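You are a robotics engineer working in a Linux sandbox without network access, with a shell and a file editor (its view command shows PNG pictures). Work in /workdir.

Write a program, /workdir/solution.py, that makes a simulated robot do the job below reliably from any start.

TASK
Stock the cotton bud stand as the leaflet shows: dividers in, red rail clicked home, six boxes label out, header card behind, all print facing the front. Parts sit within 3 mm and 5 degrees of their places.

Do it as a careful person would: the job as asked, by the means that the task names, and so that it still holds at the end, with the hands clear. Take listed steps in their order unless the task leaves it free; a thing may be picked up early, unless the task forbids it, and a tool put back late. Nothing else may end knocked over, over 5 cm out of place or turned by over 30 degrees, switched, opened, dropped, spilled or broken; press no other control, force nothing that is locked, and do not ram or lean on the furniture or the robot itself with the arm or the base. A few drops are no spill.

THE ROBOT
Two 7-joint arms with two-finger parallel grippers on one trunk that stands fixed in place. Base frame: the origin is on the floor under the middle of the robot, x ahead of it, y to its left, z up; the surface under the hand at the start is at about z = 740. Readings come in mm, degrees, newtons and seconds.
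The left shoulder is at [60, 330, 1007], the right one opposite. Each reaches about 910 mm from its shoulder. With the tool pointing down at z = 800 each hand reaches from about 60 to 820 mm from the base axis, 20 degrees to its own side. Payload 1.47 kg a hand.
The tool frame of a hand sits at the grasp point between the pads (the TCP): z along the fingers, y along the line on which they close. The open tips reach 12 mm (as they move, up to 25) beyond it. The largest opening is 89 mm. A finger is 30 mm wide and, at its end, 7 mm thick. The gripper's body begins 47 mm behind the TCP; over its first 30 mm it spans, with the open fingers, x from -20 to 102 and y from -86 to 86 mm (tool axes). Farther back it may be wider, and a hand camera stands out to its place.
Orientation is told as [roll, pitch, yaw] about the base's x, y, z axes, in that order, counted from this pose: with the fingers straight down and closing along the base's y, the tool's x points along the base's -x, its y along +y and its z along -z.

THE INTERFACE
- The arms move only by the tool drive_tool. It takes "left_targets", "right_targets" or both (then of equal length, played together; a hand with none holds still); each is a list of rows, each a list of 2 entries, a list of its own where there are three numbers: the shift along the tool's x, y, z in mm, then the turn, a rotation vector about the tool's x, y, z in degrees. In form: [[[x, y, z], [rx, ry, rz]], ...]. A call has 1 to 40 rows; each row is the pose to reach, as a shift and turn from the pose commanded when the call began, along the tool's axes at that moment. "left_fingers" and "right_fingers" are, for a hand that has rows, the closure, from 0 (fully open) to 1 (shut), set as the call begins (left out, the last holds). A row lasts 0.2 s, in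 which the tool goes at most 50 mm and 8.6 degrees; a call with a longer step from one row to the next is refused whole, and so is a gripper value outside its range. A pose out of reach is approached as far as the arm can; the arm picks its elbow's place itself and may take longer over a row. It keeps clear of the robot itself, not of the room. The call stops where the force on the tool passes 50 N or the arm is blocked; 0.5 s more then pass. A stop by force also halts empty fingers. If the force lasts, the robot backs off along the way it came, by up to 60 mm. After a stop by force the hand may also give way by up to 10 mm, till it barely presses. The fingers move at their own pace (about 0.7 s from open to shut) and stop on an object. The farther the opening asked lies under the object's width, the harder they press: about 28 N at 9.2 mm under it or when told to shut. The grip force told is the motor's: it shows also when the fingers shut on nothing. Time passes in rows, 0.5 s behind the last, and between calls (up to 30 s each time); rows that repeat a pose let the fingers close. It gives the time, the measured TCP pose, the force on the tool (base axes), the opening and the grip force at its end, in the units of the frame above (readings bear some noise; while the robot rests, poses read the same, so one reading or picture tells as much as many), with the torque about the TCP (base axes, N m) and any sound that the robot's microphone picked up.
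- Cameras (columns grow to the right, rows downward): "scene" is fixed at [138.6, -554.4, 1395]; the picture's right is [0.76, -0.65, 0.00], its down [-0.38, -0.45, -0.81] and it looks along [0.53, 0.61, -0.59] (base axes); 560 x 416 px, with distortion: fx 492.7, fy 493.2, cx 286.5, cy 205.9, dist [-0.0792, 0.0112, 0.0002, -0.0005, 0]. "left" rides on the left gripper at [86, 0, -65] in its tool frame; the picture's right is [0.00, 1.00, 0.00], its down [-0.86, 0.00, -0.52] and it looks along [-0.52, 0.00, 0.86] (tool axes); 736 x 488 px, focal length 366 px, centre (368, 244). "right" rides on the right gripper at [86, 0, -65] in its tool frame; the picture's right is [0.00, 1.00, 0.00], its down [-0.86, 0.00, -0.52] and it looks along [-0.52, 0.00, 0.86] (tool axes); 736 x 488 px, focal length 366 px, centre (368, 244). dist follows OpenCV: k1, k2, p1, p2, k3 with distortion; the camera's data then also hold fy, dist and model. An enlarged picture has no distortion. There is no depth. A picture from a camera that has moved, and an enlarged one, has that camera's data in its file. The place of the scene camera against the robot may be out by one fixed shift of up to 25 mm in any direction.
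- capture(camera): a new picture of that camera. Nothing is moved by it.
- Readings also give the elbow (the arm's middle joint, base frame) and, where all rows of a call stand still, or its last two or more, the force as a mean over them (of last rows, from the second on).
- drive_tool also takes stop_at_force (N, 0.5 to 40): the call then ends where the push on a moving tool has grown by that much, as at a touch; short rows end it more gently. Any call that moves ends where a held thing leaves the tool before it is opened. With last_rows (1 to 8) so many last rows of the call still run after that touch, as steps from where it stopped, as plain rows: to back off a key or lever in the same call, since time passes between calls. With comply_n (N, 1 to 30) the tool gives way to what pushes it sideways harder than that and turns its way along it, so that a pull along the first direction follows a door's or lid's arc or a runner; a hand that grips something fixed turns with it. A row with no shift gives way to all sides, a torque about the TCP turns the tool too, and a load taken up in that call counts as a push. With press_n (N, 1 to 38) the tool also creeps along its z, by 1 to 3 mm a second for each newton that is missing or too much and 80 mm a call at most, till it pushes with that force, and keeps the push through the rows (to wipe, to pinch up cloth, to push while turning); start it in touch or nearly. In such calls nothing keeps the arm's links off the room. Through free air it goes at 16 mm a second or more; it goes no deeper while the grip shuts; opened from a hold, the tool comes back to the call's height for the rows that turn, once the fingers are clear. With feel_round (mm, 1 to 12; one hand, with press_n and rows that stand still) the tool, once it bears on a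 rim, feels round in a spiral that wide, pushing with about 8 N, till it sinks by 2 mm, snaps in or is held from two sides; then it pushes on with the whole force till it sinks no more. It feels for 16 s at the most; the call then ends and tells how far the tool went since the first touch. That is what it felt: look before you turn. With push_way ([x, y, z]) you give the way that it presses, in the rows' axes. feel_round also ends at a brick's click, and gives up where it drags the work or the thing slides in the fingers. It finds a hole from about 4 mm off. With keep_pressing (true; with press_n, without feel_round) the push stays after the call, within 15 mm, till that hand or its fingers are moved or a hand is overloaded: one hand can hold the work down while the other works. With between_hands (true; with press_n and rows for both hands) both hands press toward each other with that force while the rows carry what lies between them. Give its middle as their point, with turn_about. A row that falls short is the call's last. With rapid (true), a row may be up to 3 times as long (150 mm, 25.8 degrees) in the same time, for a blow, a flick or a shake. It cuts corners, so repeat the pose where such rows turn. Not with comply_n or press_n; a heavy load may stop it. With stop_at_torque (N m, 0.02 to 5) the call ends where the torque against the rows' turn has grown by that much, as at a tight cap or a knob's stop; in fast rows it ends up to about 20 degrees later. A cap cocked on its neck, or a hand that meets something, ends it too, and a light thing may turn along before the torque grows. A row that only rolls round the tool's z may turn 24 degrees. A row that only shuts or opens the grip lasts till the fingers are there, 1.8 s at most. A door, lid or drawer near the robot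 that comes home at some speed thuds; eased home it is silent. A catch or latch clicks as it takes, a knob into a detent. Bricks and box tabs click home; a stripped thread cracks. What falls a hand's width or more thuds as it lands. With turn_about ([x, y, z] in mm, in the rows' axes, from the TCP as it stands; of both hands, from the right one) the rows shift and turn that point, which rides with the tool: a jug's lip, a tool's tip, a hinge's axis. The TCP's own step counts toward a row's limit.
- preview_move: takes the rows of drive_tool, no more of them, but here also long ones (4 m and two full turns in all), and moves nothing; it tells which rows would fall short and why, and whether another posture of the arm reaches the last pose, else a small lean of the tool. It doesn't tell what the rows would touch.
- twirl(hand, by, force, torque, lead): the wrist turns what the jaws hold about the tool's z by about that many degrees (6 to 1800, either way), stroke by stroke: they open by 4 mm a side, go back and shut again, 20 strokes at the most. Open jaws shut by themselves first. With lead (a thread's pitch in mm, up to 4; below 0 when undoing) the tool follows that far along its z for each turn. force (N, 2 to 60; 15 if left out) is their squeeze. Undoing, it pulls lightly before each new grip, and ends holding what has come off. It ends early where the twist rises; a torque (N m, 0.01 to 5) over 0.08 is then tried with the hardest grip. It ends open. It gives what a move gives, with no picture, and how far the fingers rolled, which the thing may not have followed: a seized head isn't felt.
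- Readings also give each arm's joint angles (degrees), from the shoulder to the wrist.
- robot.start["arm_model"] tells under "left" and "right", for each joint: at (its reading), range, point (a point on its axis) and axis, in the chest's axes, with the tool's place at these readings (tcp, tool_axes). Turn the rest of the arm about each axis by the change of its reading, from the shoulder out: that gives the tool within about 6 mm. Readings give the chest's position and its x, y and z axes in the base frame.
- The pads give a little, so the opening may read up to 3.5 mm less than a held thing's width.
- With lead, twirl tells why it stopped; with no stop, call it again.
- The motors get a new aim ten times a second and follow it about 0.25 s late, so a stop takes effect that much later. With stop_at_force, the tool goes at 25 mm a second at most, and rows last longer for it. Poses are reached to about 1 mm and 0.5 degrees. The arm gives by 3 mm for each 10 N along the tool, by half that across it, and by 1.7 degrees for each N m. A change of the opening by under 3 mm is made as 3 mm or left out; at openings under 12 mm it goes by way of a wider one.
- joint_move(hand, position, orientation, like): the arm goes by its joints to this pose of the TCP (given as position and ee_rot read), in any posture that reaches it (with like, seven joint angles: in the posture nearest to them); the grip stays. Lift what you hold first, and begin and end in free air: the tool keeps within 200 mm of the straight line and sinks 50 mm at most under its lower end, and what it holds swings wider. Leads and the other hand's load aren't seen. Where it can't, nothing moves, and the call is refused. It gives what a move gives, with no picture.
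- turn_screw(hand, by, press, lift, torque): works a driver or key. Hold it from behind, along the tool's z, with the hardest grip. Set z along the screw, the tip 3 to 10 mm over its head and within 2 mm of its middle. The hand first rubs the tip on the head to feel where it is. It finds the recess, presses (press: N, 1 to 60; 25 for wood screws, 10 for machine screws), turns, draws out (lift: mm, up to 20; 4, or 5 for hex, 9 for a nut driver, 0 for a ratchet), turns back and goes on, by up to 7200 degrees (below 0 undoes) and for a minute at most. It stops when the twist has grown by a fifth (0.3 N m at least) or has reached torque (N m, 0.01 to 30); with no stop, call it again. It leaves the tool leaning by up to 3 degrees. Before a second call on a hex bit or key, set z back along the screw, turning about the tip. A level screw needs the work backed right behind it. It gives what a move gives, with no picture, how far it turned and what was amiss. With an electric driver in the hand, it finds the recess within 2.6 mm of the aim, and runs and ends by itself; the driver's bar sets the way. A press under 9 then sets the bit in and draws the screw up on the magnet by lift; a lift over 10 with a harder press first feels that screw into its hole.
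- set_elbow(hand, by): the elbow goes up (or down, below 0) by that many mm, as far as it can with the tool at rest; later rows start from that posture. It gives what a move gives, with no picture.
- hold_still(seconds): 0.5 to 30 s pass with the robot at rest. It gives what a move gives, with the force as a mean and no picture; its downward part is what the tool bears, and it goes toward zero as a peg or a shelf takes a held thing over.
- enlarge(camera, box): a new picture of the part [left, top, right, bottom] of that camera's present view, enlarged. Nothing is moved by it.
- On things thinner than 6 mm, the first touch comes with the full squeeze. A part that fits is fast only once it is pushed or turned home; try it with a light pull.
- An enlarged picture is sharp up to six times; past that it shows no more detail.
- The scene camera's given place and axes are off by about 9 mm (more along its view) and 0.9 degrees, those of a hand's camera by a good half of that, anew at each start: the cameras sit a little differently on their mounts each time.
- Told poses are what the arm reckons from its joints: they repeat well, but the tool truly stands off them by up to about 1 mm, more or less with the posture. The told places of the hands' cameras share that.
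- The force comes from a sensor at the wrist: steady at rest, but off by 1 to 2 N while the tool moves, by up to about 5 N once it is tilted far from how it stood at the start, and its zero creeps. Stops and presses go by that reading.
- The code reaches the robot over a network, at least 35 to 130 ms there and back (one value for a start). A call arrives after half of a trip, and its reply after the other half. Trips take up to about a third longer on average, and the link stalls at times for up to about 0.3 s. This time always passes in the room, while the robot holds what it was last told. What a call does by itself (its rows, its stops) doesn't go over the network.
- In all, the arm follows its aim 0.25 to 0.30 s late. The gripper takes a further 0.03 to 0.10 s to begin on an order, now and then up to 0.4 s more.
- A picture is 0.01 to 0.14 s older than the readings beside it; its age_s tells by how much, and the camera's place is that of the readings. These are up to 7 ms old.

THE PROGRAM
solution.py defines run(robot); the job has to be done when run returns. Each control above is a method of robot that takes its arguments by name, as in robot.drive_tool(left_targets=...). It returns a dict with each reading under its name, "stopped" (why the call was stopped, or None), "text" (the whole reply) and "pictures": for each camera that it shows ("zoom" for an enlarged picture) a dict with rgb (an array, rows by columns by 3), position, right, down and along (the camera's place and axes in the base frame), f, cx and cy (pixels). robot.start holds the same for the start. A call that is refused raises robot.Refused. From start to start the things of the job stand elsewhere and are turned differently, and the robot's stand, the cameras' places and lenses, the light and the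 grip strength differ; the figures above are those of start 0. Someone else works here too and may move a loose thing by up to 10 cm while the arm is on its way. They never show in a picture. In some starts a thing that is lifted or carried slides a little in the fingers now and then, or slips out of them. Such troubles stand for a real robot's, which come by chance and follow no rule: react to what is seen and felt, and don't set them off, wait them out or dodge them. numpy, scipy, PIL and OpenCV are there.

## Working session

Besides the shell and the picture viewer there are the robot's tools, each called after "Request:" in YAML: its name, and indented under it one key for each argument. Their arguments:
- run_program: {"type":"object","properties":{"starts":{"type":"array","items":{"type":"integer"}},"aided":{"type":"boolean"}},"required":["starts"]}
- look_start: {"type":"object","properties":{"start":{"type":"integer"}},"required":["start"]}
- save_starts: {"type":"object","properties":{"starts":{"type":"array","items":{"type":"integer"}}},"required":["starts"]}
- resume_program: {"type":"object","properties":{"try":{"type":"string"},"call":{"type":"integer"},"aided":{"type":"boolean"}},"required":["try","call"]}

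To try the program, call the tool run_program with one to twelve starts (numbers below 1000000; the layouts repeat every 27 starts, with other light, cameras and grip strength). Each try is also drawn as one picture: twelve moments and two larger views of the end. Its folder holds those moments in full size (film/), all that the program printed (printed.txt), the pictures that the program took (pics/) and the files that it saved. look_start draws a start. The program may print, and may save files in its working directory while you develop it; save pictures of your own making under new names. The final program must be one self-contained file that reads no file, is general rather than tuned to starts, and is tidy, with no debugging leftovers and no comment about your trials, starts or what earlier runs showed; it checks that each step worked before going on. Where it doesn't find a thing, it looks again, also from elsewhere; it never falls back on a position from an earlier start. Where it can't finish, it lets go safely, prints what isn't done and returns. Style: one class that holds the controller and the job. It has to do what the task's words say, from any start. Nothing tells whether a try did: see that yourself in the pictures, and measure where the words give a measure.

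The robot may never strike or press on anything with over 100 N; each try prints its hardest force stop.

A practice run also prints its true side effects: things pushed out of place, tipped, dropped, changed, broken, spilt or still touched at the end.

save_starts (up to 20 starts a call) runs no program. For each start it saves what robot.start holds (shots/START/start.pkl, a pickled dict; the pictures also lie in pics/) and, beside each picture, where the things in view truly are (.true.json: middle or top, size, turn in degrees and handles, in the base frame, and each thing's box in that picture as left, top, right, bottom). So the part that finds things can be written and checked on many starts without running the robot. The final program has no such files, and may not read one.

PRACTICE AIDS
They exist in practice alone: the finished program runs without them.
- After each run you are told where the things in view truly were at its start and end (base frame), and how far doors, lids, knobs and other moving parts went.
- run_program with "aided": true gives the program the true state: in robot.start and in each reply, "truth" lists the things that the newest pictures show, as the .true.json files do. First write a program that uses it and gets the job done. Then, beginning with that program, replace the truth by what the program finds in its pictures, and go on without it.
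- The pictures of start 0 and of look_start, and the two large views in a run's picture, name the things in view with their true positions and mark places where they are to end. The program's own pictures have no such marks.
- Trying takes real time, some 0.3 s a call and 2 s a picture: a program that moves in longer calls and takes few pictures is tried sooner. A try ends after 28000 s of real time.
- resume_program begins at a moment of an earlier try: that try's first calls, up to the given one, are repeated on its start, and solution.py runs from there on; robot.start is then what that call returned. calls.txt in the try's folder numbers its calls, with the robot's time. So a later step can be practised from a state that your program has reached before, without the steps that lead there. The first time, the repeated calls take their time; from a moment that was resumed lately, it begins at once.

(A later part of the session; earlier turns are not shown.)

Request:
run_program:
  starts: [163,164,165,166,167,168,169,170,171,172,173,174]

```text
start 163: the program ran to its end; ended at 763 s after 406 calls; force stops 0; side effects: none; picture: runs/056_start163/film.png
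truly, at the start (base frame, mm): cotton bud stand middle [671.0, 47.0, 780.0], turned -84.0 degrees; lane divider middle [714.0, 463.0, 798.0], turned 21.0 degrees; lane divider middle [589.0, -339.0, 798.0], turned -13.0 degrees; header card middle [699.0, 501.0, 841.0], turned 21.0 degrees; new bud box middle [435.0, 305.0, 778.0], turned -82.0 degrees; new bud box middle [515.0, 301.0, 778.0], turned 92.0 degrees; new bud box middle [640.0, 325.0, 778.0], turned -79.0 degrees; new bud box middle [441.0, -208.0, 778.0], turned 80.0 degrees; new bud box middle [627.0, -224.0, 778.0], turned -86.0 degrees; new bud box middle [735.0, -262.0, 778.0], turned -59.0 degrees; price rail middle [465.0, 49.0, 761.0], turned -75.0 degrees; rail rest middle [465.0, 49.0, 747.0], turned -75.0 degrees; divider rest middle [589.0, -339.0, 755.0], turned -13.0 degrees; almond tester middle [520.0, -485.0, 792.0], turned -10.0 degrees; wild fig tester middle [605.0, -475.0, 792.0], turned -78.0 degrees
truly, at the end (base frame, mm): cotton bud stand middle [671.0, 47.0, 780.0], turned -84.0 degrees; lane divider middle [663.0, 103.0, 799.0], turned 6.0 degrees; lane divider middle [676.0, -11.0, 799.0], turned 6.0 degrees; header card middle [744.0, 54.0, 871.0], turned -84.0 degrees; new bud box middle [683.0, 163.0, 844.0], turned -84.0 degrees; new bud box middle [613.0, 156.0, 796.0], turned -84.0 degrees; new bud box middle [695.0, 49.0, 844.0], turned -84.0 degrees; new bud box middle [638.0, -73.0, 796.0], turned -84.0 degrees; new bud box middle [707.0, -65.0, 844.0], turned -84.0 degrees; new bud box middle [626.0, 42.0, 796.0], turned -84.0 degrees; price rail middle [601.0, 39.0, 762.0], turned -84.0 degrees; almond tester middle [520.0, -485.0, 792.0], turned -10.0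 degrees; divider rest middle [589.0, -339.0, 755.0], turned -13.0 degrees
The stand is stocked.

start 164: the program ran to its end; ended at 811 s after 442 calls; force stops 0; side effects: none; picture: runs/056_start164/film.png
truly, at the start (base frame, mm): cotton bud stand middle [692.0, 90.0, 780.0], turned -96.0 degrees; lane divider middle [593.0, 492.0, 798.0], turned -14.0 degrees; lane divider middle [631.0, -330.0, 798.0], turned -21.0 degrees; header card middle [603.0, 531.0, 841.0], turned -14.0 degrees; new bud box middle [428.0, 302.0, 778.0], turned -77.0 degrees; new bud box middle [609.0, 367.0, 778.0], turned 101.0 degrees; new bud box middle [753.0, 352.0, 778.0], turned -95.0 degrees; new bud box middle [454.0, -168.0, 778.0], turned 84.0 degrees; new bud box middle [564.0, -189.0, 778.0], turned -127.0 degrees; new bud box middle [685.0, -174.0, 778.0], turned -139.0 degrees; price rail middle [527.0, 101.0, 761.0], turned -84.0 degrees; rail rest middle [527.0, 101.0, 747.0], turned -84.0 degrees; divider rest middle [631.0, -330.0, 755.0], turned -21.0 degrees; almond tester middle [520.0, -435.0, 792.0], turned -10.0 degrees; wild fig tester middle [605.0, -425.0, 792.0], turned -78.0 degrees
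truly, at the end (base frame, mm): cotton bud stand middle [674.0, 88.0, 780.0], turned -89.0 degrees; lane divider middle [673.0, 146.0, 799.0], turned 0.0 degrees; lane divider middle [673.0, 31.0, 799.0], turned 1.0 degrees; header card middle [744.0, 90.0, 871.0], turned -89.0 degrees; new bud box middle [699.0, 89.0, 844.0], turned -89.0 degrees; new bud box middle [628.0, 203.0, 796.0], turned -89.0 degrees; new bud box middle [698.0, 204.0, 844.0], turned -89.0 degrees; new bud box middle [630.0, -26.0, 796.0], turned -89.0 degrees; new bud box middle [701.0, -25.0, 844.0], turned -89.0 degrees; new bud box middle [631.0, 89.0, 796.0], turned -89.0 degrees; price rail middle [604.0, 87.0, 762.0], turned -89.0 degrees; almond tester middle [520.0, -435.0, 792.0], turned -10.0 degrees; wild fig tester middle [605.0, -425.0, 792.0], turned -78.0 degrees
Setback: the way to the left divider is not free.
The stand is stocked.

start 165: the program ran to its end; ended at 748 s after 361 calls; force stops 0; side effects: none; picture: runs/056_start165/film.png
truly, at the start (base frame, mm): cotton bud stand middle [633.0, -50.0, 780.0], turned -89.0 degrees; lane divider middle [685.0, 366.0, 798.0], turned 16.0 degrees; lane divider middle [742.0, -439.0, 798.0], turned -30.0 degrees; header card middle [674.0, 405.0, 841.0], turned 16.0 degrees; new bud box middle [476.0, 215.0, 778.0], turned -83.0 degrees; new bud box middle [563.0, 227.0, 778.0], turned 72.0 degrees; new bud box middle [800.0, 216.0, 778.0], turned 31.0 degrees; new bud box middle [503.0, -302.0, 778.0], turned 64.0 degrees; new bud box middle [606.0, -354.0, 778.0], turned -86.0 degrees; new bud box middle [695.0, -299.0, 778.0], turned -109.0 degrees; price rail middle [459.0, -37.0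, 761.0], turned -81.0 degrees; rail rest middle [459.0, -37.0, 747.0], turned -81.0 degrees; card rest middle [680.0, 385.0, 755.0], turned 16.0 degrees
truly, at the end (base frame, mm): cotton bud stand middle [633.0, -50.0, 780.0], turned -89.0 degrees; lane divider middle [630.0, 7.0, 798.0], turned 1.0 degrees; lane divider middle [633.0, -107.0, 799.0], turned 1.0 degrees; header card middle [753.0, 427.0, 863.0], turned 16.0 degrees; new bud box middle [656.0, 66.0, 844.0], turned -89.0 degrees; new bud box middle [359.0, 240.0, 793.0], turned 166.0 degrees; new bud box middle [800.0, 216.0, 778.0], turned 31.0 degrees; new bud box middle [503.0, -302.0, 778.0], turned 64.0 degrees; new bud box middle [660.0, -164.0, 844.0], turned -89.0 degrees; new bud box middle [658.0, -51.0, 844.0], turned -89.0 degrees; price rail middle [563.0, -52.0, 762.0], turned -89.0 degrees; rail rest middle [459.0, -37.0, 747.0], turned -81.0 degrees; card rest middle [680.0, 384.0, 755.0], turned 16.0 degrees; large wash carton middle [400.0, 628.0, 807.0], turned -96.0 degrees; price card middle [290.0, 630.0, 776.0], turned -180.0 degrees; price card rest middle [290.0, 630.0, 751.0], turned -180.0 degrees
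Setback: not all boxes are to be seen.
Setback: the box 3 slipped out of the fingers.
Setback: the left hand has no free route.
Setback: the left hand has no free route.
Setback: the left hand has no free route.
Setback: the left hand has no free route.
Setback: the left hand has no free route.
Setback: the left hand has no free route.
Setback: the left hand has no free route.
Not done: box, box, box, card

start 166: the program ran to its end; ended at 865 s after 448 calls; force stops 0; side effects: none; picture: runs/056_start166/film.png
truly, at the start (base frame, mm): cotton bud stand middle [679.0, 33.0, 780.0], turned -93.0 degrees; lane divider middle [745.0, 455.0, 798.0], turned 26.0 degrees; lane divider middle [595.0, -375.0, 798.0], turned 17.0 degrees; header card middle [727.0, 491.0, 841.0], turned 26.0 degrees; new bud box middle [518.0, 348.0, 778.0], turned -131.0 degrees; new bud box middle [613.0, 289.0, 778.0], turned 90.0 degrees; new bud box middle [771.0, 316.0, 778.0], turned -94.0 degrees; new bud box middle [470.0, -210.0, 778.0], turned 62.0 degrees; new bud box middle [586.0, -235.0, 778.0], turned -81.0 degrees; new bud box middle [739.0, -227.0, 778.0], turned -72.0 degrees; price rail middle [517.0, 72.0, 761.0], turned -80.0 degrees; rail rest middle [517.0, 72.0, 747.0], turned -80.0 degrees
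truly, at the end (base frame, mm): cotton bud stand middle [671.0, 32.0, 780.0], turned -90.0 degrees; lane divider middle [670.0, 89.0, 798.0], turned 0.0 degrees; lane divider middle [670.0, -26.0, 799.0], turned 0.0 degrees; header card middle [741.0, 31.0, 871.0], turned -90.0 degrees; new bud box middle [697.0, 33.0, 844.0], turned -90.0 degrees; new bud box middle [696.0, 147.0, 844.0], turned -90.0 degrees; new bud box middle [626.0, -83.0, 796.0], turned -90.0 degrees; new bud box middle [625.0, 147.0, 796.0], turned -90.0 degrees; new bud box middle [696.0, -83.0, 844.0], turned -90.0 degrees; new bud box middle [626.0, 32.0, 796.0], turned -90.0 degrees; price rail middle [601.0, 32.0, 762.0], turned -90.0 degrees; almond tester middle [520.0, -485.0, 792.0], turned -10.0 degrees
The stand is stocked.

start 167: the program ran to its end; ended at 924 s after 468 calls; force stops 0; side effects: none; picture: runs/056_start167/film.png
truly, at the start (base frame, mm): cotton bud stand middle [655.0, 134.0, 780.0], turned -95.0 degrees; lane divider middle [649.0, 548.0, 798.0], turned -4.0 degrees; lane divider middle [725.0, -267.0, 798.0], turned -20.0 degrees; header card middle [652.0, 588.0, 841.0], turned -4.0 degrees; new bud box middle [526.0, 424.0, 778.0], turned -106.0 degrees; new bud box middle [619.0, 440.0, 778.0], turned 65.0 degrees; new bud box middle [802.0, 391.0, 778.0], turned -85.0 degrees; new bud box middle [477.0, -121.0, 778.0], turned 59.0 degrees; new bud box middle [615.0, -123.0, 778.0], turned -106.0 degrees; new bud box middle [709.0, -141.0, 778.0], turned -68.0 degrees; price rail middle [517.0, 140.0, 761.0], turned -89.0 degrees; wild fig ticket middle [480.0, -610.0, 771.0], turned -90.0 degrees; almond ticket middle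 [480.0, -535.0, 771.0], turned -90.0 degrees; ticket rest middle [480.0, -610.0, 751.0], turned -90.0 degrees; tester stand middle [595.0, -610.0, 757.0], turned -90.0 degrees; almond tester middle [520.0, -385.0, 792.0], turned -10.0 degrees
truly, at the end (base frame, mm): cotton bud stand middle [655.0, 134.0, 780.0], turned -95.0 degrees; lane divider middle [659.0, 192.0, 799.0], turned -5.0 degrees; lane divider middle [648.0, 77.0, 799.0], turned -5.0 degrees; header card middle [726.0, 128.0, 871.0], turned -95.0 degrees; new bud box middle [680.0, 133.0, 844.0], turned -95.0 degrees; new bud box middle [691.0, 247.0, 844.0], turned -95.0 degrees; new bud box middle [601.0, 24.0, 796.0], turned -95.0 degrees; new bud box middle [611.0, 139.0, 796.0], turned -95.0 degrees; new bud box middle [669.0, 18.0, 844.0], turned -95.0 degrees; new bud box middle [621.0, 253.0, 796.0], turned -95.0 degrees; price rail middle [585.0, 141.0, 762.0], turned -95.0 degrees; almond tester middle [520.0, -385.0, 792.0], turned -10.0 degrees; wild fig tester middle [605.0, -375.0, 792.0], turned -78.0 degrees; almond ticket middle [480.0, -535.0, 771.0], turned -90.0 degrees
Setback: the box 3 is not where it was.
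The stand is stocked.

start 168: the program ran to its end; ended at 929 s after 481 calls; force stops 0; side effects: none; picture: runs/056_start168/film.png
truly, at the start (base frame, mm): cotton bud stand middle [656.0, 108.0, 780.0], turned -97.0 degrees; lane divider middle [524.0, 493.0, 798.0], turned 13.0 degrees; lane divider middle [484.0, -268.0, 798.0], turned 10.0 degrees; header card middle [514.0, 533.0, 841.0], turned 13.0 degrees; new bud box middle [438.0, 358.0, 778.0], turned -96.0 degrees; new bud box middle [521.0, 367.0, 778.0], turned 97.0 degrees; new bud box middle [832.0, 336.0, 778.0], turned -93.0 degrees; new bud box middle [461.0, -156.0, 778.0], turned -162.0 degrees; new bud box middle [615.0, -173.0, 778.0], turned -93.0 degrees; new bud box middle [713.0, -176.0, 778.0], turned 129.0 degrees; price rail middle [494.0, 82.0, 761.0], turned -83.0 degrees; rail rest middle [494.0, 82.0, 747.0], turned -83.0 degrees; card rest middle [519.0, 513.0, 755.0], turned 13.0 degrees; divider rest middle [484.0, -268.0, 755.0], turned 10.0 degrees
truly, at the end (base frame, mm): cotton bud stand middle [652.0, 107.0, 780.0], turned -96.0 degrees; lane divider middle [656.0, 165.0, 799.0], turned -6.0 degrees; lane divider middle [645.0, 50.0, 799.0], turned -6.0 degrees; header card middle [721.0, 101.0, 871.0], turned -96.0 degrees; new bud box middle [676.0, 104.0, 844.0], turned -95.0 degrees; new bud box middle [688.0, 219.0, 844.0], turned -96.0 degrees; new bud box middle [598.0, -4.0, 796.0], turned -96.0 degrees; new bud box middle [666.0, -10.0, 844.0], turned -96.0 degrees; new bud box middle [609.0, 111.0, 796.0], turned -96.0 degrees; new bud box middle [618.0, 225.0, 796.0], turned -96.0 degrees; price rail middle [582.0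, 114.0, 762.0], turned -96.0 degrees; almond tester middle [520.0, -435.0, 792.0], turned -10.0 degrees; divider rest middle [484.0, -268.0, 755.0], turned 10.0 degrees; wild fig tester middle [605.0, -425.0, 792.0], turned -78.0 degrees
Setback: the left divider is not where it was.
Setback: the left hand did not get through.
The stand is stocked.

start 169: the program ran to its end; ended at 803 s after 400 calls; force stops 0; side effects: none; picture: runs/056_start169/film.png
truly, at the start (base frame, mm): cotton bud stand middle [655.0, 116.0, 780.0], turned -88.0 degrees; lane divider middle [552.0, 482.0, 798.0], turned -12.0 degrees; lane divider middle [544.0, -294.0, 798.0], turned -15.0 degrees; header card middle [560.0, 521.0, 841.0], turned -12.0 degrees; new bud box middle [502.0, 355.0, 778.0], turned -177.0 degrees; new bud box middle [614.0, 368.0, 778.0], turned 96.0 degrees; new bud box middle [705.0, 371.0, 778.0], turned -82.0 degrees; new bud box middle [528.0, -150.0, 778.0], turned 72.0 degrees; new bud box middle [625.0, -179.0, 778.0], turned -98.0 degrees; new bud box middle [721.0, -192.0, 778.0], turned -110.0 degrees; price rail middle [475.0, 104.0, 761.0], turned -80.0 degrees; divider rest middle [544.0, -294.0, 755.0], turned -15.0 degrees; rail rest middle [475.0, 104.0, 747.0], turned -80.0 degrees; large wash carton middle [400.0, 778.0, 807.0], turned -96.0 degrees; price card middle [290.0, 780.0, 776.0], turned 180.0 degrees; price card rest middle [290.0, 780.0, 751.0], turned -180.0 degrees
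truly, at the end (base frame, mm): cotton bud stand middle [655.0, 116.0, 780.0], turned -88.0 degrees; lane divider middle [652.0, 174.0, 799.0], turned 2.0 degrees; lane divider middle [656.0, 59.0, 799.0], turned 2.0 degrees; header card middle [728.0, 120.0, 871.0], turned -88.0 degrees; new bud box middle [677.0, 233.0, 844.0], turned -88.0 degrees; new bud box middle [683.0, 2.0, 844.0], turned -88.0 degrees; new bud box middle [680.0, 117.0, 844.0], turned -88.0 degrees; new bud box middle [617.0, 0.0, 796.0], turned -88.0 degrees; new bud box middle [610.0, 115.0, 796.0], turned -88.0 degrees; new bud box middle [607.0, 229.0, 796.0], turned -88.0 degrees; price rail middle [585.0, 114.0, 762.0], turned -88.0 degrees; almond tester middle [520.0, -435.0, 792.0], turned -10.0 degrees; divider rest middle [544.0, -294.0, 755.0], turned -15.0 degrees; wild fig tester middle [605.0, -425.0, 792.0], turned -78.0 degrees
The stand is stocked.

start 170: the program ran to its end; ended at 906 s after 484 calls; force stops 0; side effects: none; picture: runs/056_start170/film.png
truly, at the start (base frame, mm): cotton bud stand middle [716.0, 98.0, 780.0], turned -89.0 degrees; lane divider middle [645.0, 498.0, 798.0], turned 4.0 degrees; lane divider middle [743.0, -321.0, 798.0], turned 30.0 degrees; header card middle [643.0, 538.0, 841.0], turned 4.0 degrees; new bud box middle [541.0, 351.0, 778.0], turned 114.0 degrees; new bud box middle [643.0, 353.0, 778.0], turned 80.0 degrees; new bud box middle [751.0, 372.0, 778.0], turned -87.0 degrees; new bud box middle [520.0, -152.0, 778.0], turned 160.0 degrees; new bud box middle [667.0, -183.0, 778.0], turned -101.0 degrees; new bud box middle [852.0, -160.0, 778.0], turned -115.0 degrees; price rail middle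 [546.0, 94.0, 761.0], turned -98.0 degrees; rail rest middle [546.0, 94.0, 747.0], turned -98.0 degrees; almond tester middle [570.0, -435.0, 792.0], turned -10.0 degrees; wild fig tester middle [655.0, -425.0, 792.0], turned -78.0 degrees
truly, at the end (base frame, mm): cotton bud stand middle [702.0, 95.0, 780.0], turned -84.0 degrees; lane divider middle [694.0, 152.0, 798.0], turned 6.0 degrees; lane divider middle [707.0, 38.0, 798.0], turned 6.0 degrees; header card middle [775.0, 102.0, 871.0], turned -84.0 degrees; new bud box middle [739.0, -17.0, 844.0], turned -84.0 degrees; new bud box middle [714.0, 212.0, 844.0], turned -84.0 degrees; new bud box middle [727.0, 98.0, 844.0], turned -84.0 degrees; new bud box middle [644.0, 203.0, 796.0], turned -84.0 degrees; new bud box middle [658.0, 90.0, 796.0], turned -84.0 degrees; new bud box middle [671.0, -24.0, 796.0], turned -84.0 degrees; price rail middle [632.0, 87.0, 762.0], turned -84.0 degrees; almond tester middle [570.0, -435.0, 792.0], turned -10.0 degrees
Setback: the left divider is not where it was.
Setback: the rail slipped out of the fingers.
The stand is stocked.

start 171: the program ran to its end; ended at 796 s after 428 calls; force stops 0; side effects: none; picture: runs/056_start171/film.png
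truly, at the start (base frame, mm): cotton bud stand middle [686.0, 44.0, 780.0], turned -88.0 degrees; lane divider middle [737.0, 434.0, 798.0], turned 3.0 degrees; lane divider middle [610.0, -355.0, 798.0], turned -12.0 degrees; header card middle [735.0, 474.0, 841.0], turned 3.0 degrees; new bud box middle [547.0, 346.0, 778.0], turned -90.0 degrees; new bud box middle [617.0, 316.0, 778.0], turned 92.0 degrees; new bud box middle [774.0, 312.0, 778.0], turned -81.0 degrees; new bud box middle [482.0, -251.0, 778.0], turned 95.0 degrees; new bud box middle [619.0, -223.0, 778.0], turned -91.0 degrees; new bud box middle [773.0, -283.0, 778.0], turned -8.0 degrees; price rail middle [476.0, 50.0, 761.0], turned -96.0 degrees; large wash carton middle [400.0, 728.0, 807.0], turned -96.0 degrees; price card middle [290.0, 730.0, 776.0], turned -180.0 degrees; price card rest middle [290.0, 730.0, 751.0], turned -180.0 degrees; small cream carton middle [500.0, 730.0, 785.0], turned -177.0 degrees; rail rest middle [476.0, 50.0, 747.0], turned -96.0 degrees
truly, at the end (base frame, mm): cotton bud stand middle [683.0, 43.0, 780.0], turned -87.0 degrees; lane divider middle [679.0, 100.0, 799.0], turned 3.0 degrees; lane divider middle [685.0, -14.0, 799.0], turned 3.0 degrees; header card middle [753.0, 47.0, 871.0], turned -87.0 degrees; new bud box middle [701.0, 160.0, 844.0], turned -87.0 degrees; new bud box middle [640.0, 40.0, 796.0], turned -87.0 degrees; new bud box middle [708.0, 45.0, 844.0], turned -86.0 degrees; new bud box middle [631.0, 155.0, 796.0], turned -87.0 degrees; new bud box middle [714.0, -70.0, 844.0], turned -87.0 degrees; new bud box middle [644.0, -74.0, 796.0], turned -87.0 degrees; price rail middle [613.0, 39.0, 762.0], turned -87.0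 degrees; almond tester middle [520.0, -485.0, 792.0], turned -10.0 degrees
The stand is stocked.

start 172: the program ran to its end; ended at 837 s after 449 calls; force stops 0; side effects: none; picture: runs/056_start172/film.png
truly, at the start (base frame, mm): cotton bud stand middle [669.0, 41.0, 780.0], turned -100.0 degrees; lane divider middle [590.0, 435.0, 798.0], turned 11.0 degrees; lane divider middle [678.0, -368.0, 798.0], turned 26.0 degrees; header card middle [583.0, 474.0, 841.0], turned 11.0 degrees; new bud box middle [441.0, 340.0, 778.0], turned 24.0 degrees; new bud box middle [572.0, 311.0, 778.0], turned 64.0 degrees; new bud box middle [703.0, 302.0, 778.0], turned -93.0 degrees; new bud box middle [485.0, -210.0, 778.0], turned 70.0 degrees; new bud box middle [618.0, -235.0, 778.0], turned -108.0 degrees; new bud box middle [725.0, -226.0, 778.0], turned -95.0 degrees; price rail middle [465.0, 61.0, 761.0], turned -92.0 degrees; almond ticket middle [480.0, -635.0, 771.0], turned -90.0 degrees; wild fig ticket middle [480.0, -710.0, 771.0], turned -90.0 degrees; ticket rest middle [480.0, -710.0, 751.0], turned -90.0 degrees; tester stand middle [595.0, -710.0, 757.0], turned -90.0 degrees; almond tester middle [520.0, -485.0, 792.0], turned -10.0 degrees
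truly, at the end (base frame, mm): cotton bud stand middle [653.0, 41.0, 780.0], turned -94.0 degrees; lane divider middle [656.0, 98.0, 799.0], turned -4.0 degrees; lane divider middle [647.0, -16.0, 799.0], turned -4.0 degrees; header card middle [726.0, 35.0, 871.0], turned -94.0 degrees; new bud box middle [678.0, 39.0, 844.0], turned -94.0 degrees; new bud box middle [616.0, 159.0, 796.0], turned -94.0 degrees; new bud box middle [686.0, 154.0, 844.0], turned -94.0 degrees; new bud box middle [600.0, -71.0, 796.0], turned -94.0 degrees; new bud box middle [670.0, -76.0, 844.0], turned -94.0 degrees; new bud box middle [607.0, 45.0, 796.0], turned -94.0 degrees; price rail middle [583.0, 45.0, 762.0], turned -94.0 degrees; almond tester middle [520.0, -485.0, 792.0], turned -10.0 degrees
Setback: the box 6 is not where it was.
The stand is stocked.

start 173: the program ran to its end; ended at 776 s after 424 calls; force stops 0; side effects: none; picture: runs/056_start173/film.png
truly, at the start (base frame, mm): cotton bud stand middle [700.0, 94.0, 780.0], turned -89.0 degrees; lane divider middle [727.0, 478.0, 798.0], turned -3.0 degrees; lane divider middle [725.0, -326.0, 798.0], turned -16.0 degrees; header card middle [729.0, 519.0, 841.0], turned -3.0 degrees; new bud box middle [450.0, 272.0, 778.0], turned -94.0 degrees; new bud box middle [625.0, 356.0, 778.0], turned 96.0 degrees; new bud box middle [770.0, 352.0, 778.0], turned -86.0 degrees; new bud box middle [416.0, -131.0, 778.0], turned 75.0 degrees; new bud box middle [599.0, -180.0, 778.0], turned -75.0 degrees; new bud box middle [785.0, -187.0, 778.0], turned -21.0 degrees; price rail middle [534.0, 111.0, 761.0], turned -96.0 degrees; large wash carton middle [400.0, 778.0, 807.0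], turned -96.0 degrees; price card middle [290.0, 780.0, 776.0], turned -180.0 degrees; price card rest middle [290.0, 780.0, 751.0], turned -180.0 degrees; small cream carton middle [500.0, 780.0, 785.0], turned -177.0 degrees; almond tester middle [520.0, -435.0, 792.0], turned -10.0 degrees
truly, at the end (base frame, mm): cotton bud stand middle [690.0, 92.0, 780.0], turned -86.0 degrees; lane divider middle [685.0, 149.0, 799.0], turned 4.0 degrees; lane divider middle [693.0, 35.0, 798.0], turned 4.0 degrees; header card middle [760.0, 98.0, 871.0], turned -86.0 degrees; new bud box middle [715.0, 94.0, 844.0], turned -86.0 degrees; new bud box middle [706.0, 209.0, 844.0], turned -85.0 degrees; new bud box middle [637.0, 203.0, 796.0], turned -86.0 degrees; new bud box middle [645.0, 88.0, 796.0], turned -86.0 degrees; new bud box middle [722.0, -21.0, 844.0], turned -86.0 degrees; new bud box middle [656.0, -26.0, 796.0], turned -85.0 degrees; price rail middle [620.0, 87.0, 762.0], turned -86.0 degrees; almond tester middle [520.0, -435.0, 792.0], turned -10.0 degrees; wild fig tester middle [605.0, -425.0, 792.0], turned -78.0 degrees
The stand is stocked.

start 174: the program ran to its end; ended at 767 s after 365 calls; force stops 0; side effects: none; picture: runs/056_start174/film.png
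truly, at the start (base frame, mm): cotton bud stand middle [643.0, 145.0, 780.0], turned -96.0 degrees; lane divider middle [608.0, 525.0, 798.0], turned 1.0 degrees; lane divider middle [712.0, -262.0, 798.0], turned 1.0 degrees; header card middle [607.0, 565.0, 841.0], turned 1.0 degrees; new bud box middle [544.0, 424.0, 778.0], turned -81.0 degrees; new bud box middle [635.0, 432.0, 778.0], turned 90.0 degrees; new bud box middle [719.0, 420.0, 778.0], turned -80.0 degrees; new bud box middle [509.0, -119.0, 778.0], turned 76.0 degrees; new bud box middle [614.0, -157.0, 778.0], turned -89.0 degrees; new bud box middle [777.0, -116.0, 778.0], turned -84.0 degrees; price rail middle [460.0, 140.0, 761.0], turned -94.0 degrees; large wash carton middle [400.0, 828.0, 807.0], turned -96.0 degrees; price card middle [290.0, 830.0, 776.0], turned 180.0 degrees; price card rest middle [290.0, 830.0, 751.0], turned -180.0 degrees; rail rest middle [460.0, 140.0, 747.0], turned -94.0 degrees; almond tester middle [520.0, -385.0, 792.0], turned -10.0 degrees
truly, at the end (base frame, mm): cotton bud stand middle [643.0, 145.0, 780.0], turned -96.0 degrees; lane divider middle [733.0, 546.0, 799.0], turned -7.0 degrees; lane divider middle [637.0, 88.0, 799.0], turned -6.0 degrees; header card middle [735.0, 591.0, 841.0], turned -7.0 degrees; new bud box middle [544.0, 424.0, 778.0], turned -81.0 degrees; new bud box middle [635.0, 432.0, 778.0], turned 90.0 degrees; new bud box middle [719.0, 420.0, 778.0], turned -80.0 degrees; new bud box middle [509.0, -119.0, 778.0], turned 76.0 degrees; new bud box middle [777.0, -116.0, 778.0], turned -84.0 degrees; price rail middle [460.0, 140.0, 761.0], turned -94.0 degrees; almond tester middle [520.0, -385.0, 792.0], turned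 -10.0 degrees; wild fig tester middle [605.0, -375.0, 792.0], turned -78.0 degrees; almond ticket middle [480.0, -535.0, 771.0], turned -90.0 degrees
Setback: the left divider is not where it was.
Setback: the left divider is not to be found.
Setback: the left divider is not to be found.
Setback: the left hand did not get through.
Setback: the fingers did not close on the left divider.
Setback: the fingers did not close on the left divider.
Setback: the left divider is not where it was.
Setback: the left hand did not get through.
Not done: divider, rail, box, box, box, box, box, box, card
```

```bash
cd /workdir; ls runs/056_start165 runs/056_start174; cat runs/056_start174/printed.txt; ls runs/056_start174/pics | wc -l; head -3 runs/056_start174/calls.txt; cat runs/056_start174/pics/$(ls runs/056_start174/pics | grep json | tail -1)
```

```text
runs/056_start165:
calls.txt
film
film.png
pics
printed.txt
solution.py

runs/056_start174:
calls.txt
film
film.png
pics
printed.txt
solution.py
Setback: the left divider is not where it was.
Setback: the left divider is not to be found.
Setback: the left divider is not to be found.
Setback: the left hand did not get through.
Setback: the fingers did not close on the left divider.
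Setback: the fingers did not close on the left divider.
Setback: the left divider is not where it was.
Setback: the left hand did not get through.
Not done: divider, rail, box, box, box, box, box, box, card
142
1 2.3 s joint_move
2 4.6 s joint_move
3 5.7 s hold_still
{"position": [662.1, 518.7, 1124.7], "right": [0.8783, 0.437, 0.1938], "down": [0.417, -0.8986, 0.1369], "along": [0.2339, -0.0394, -0.9714], "f": 366.3, "cx": 368.0, "cy": 244.0, "age_s": 0.054}
```

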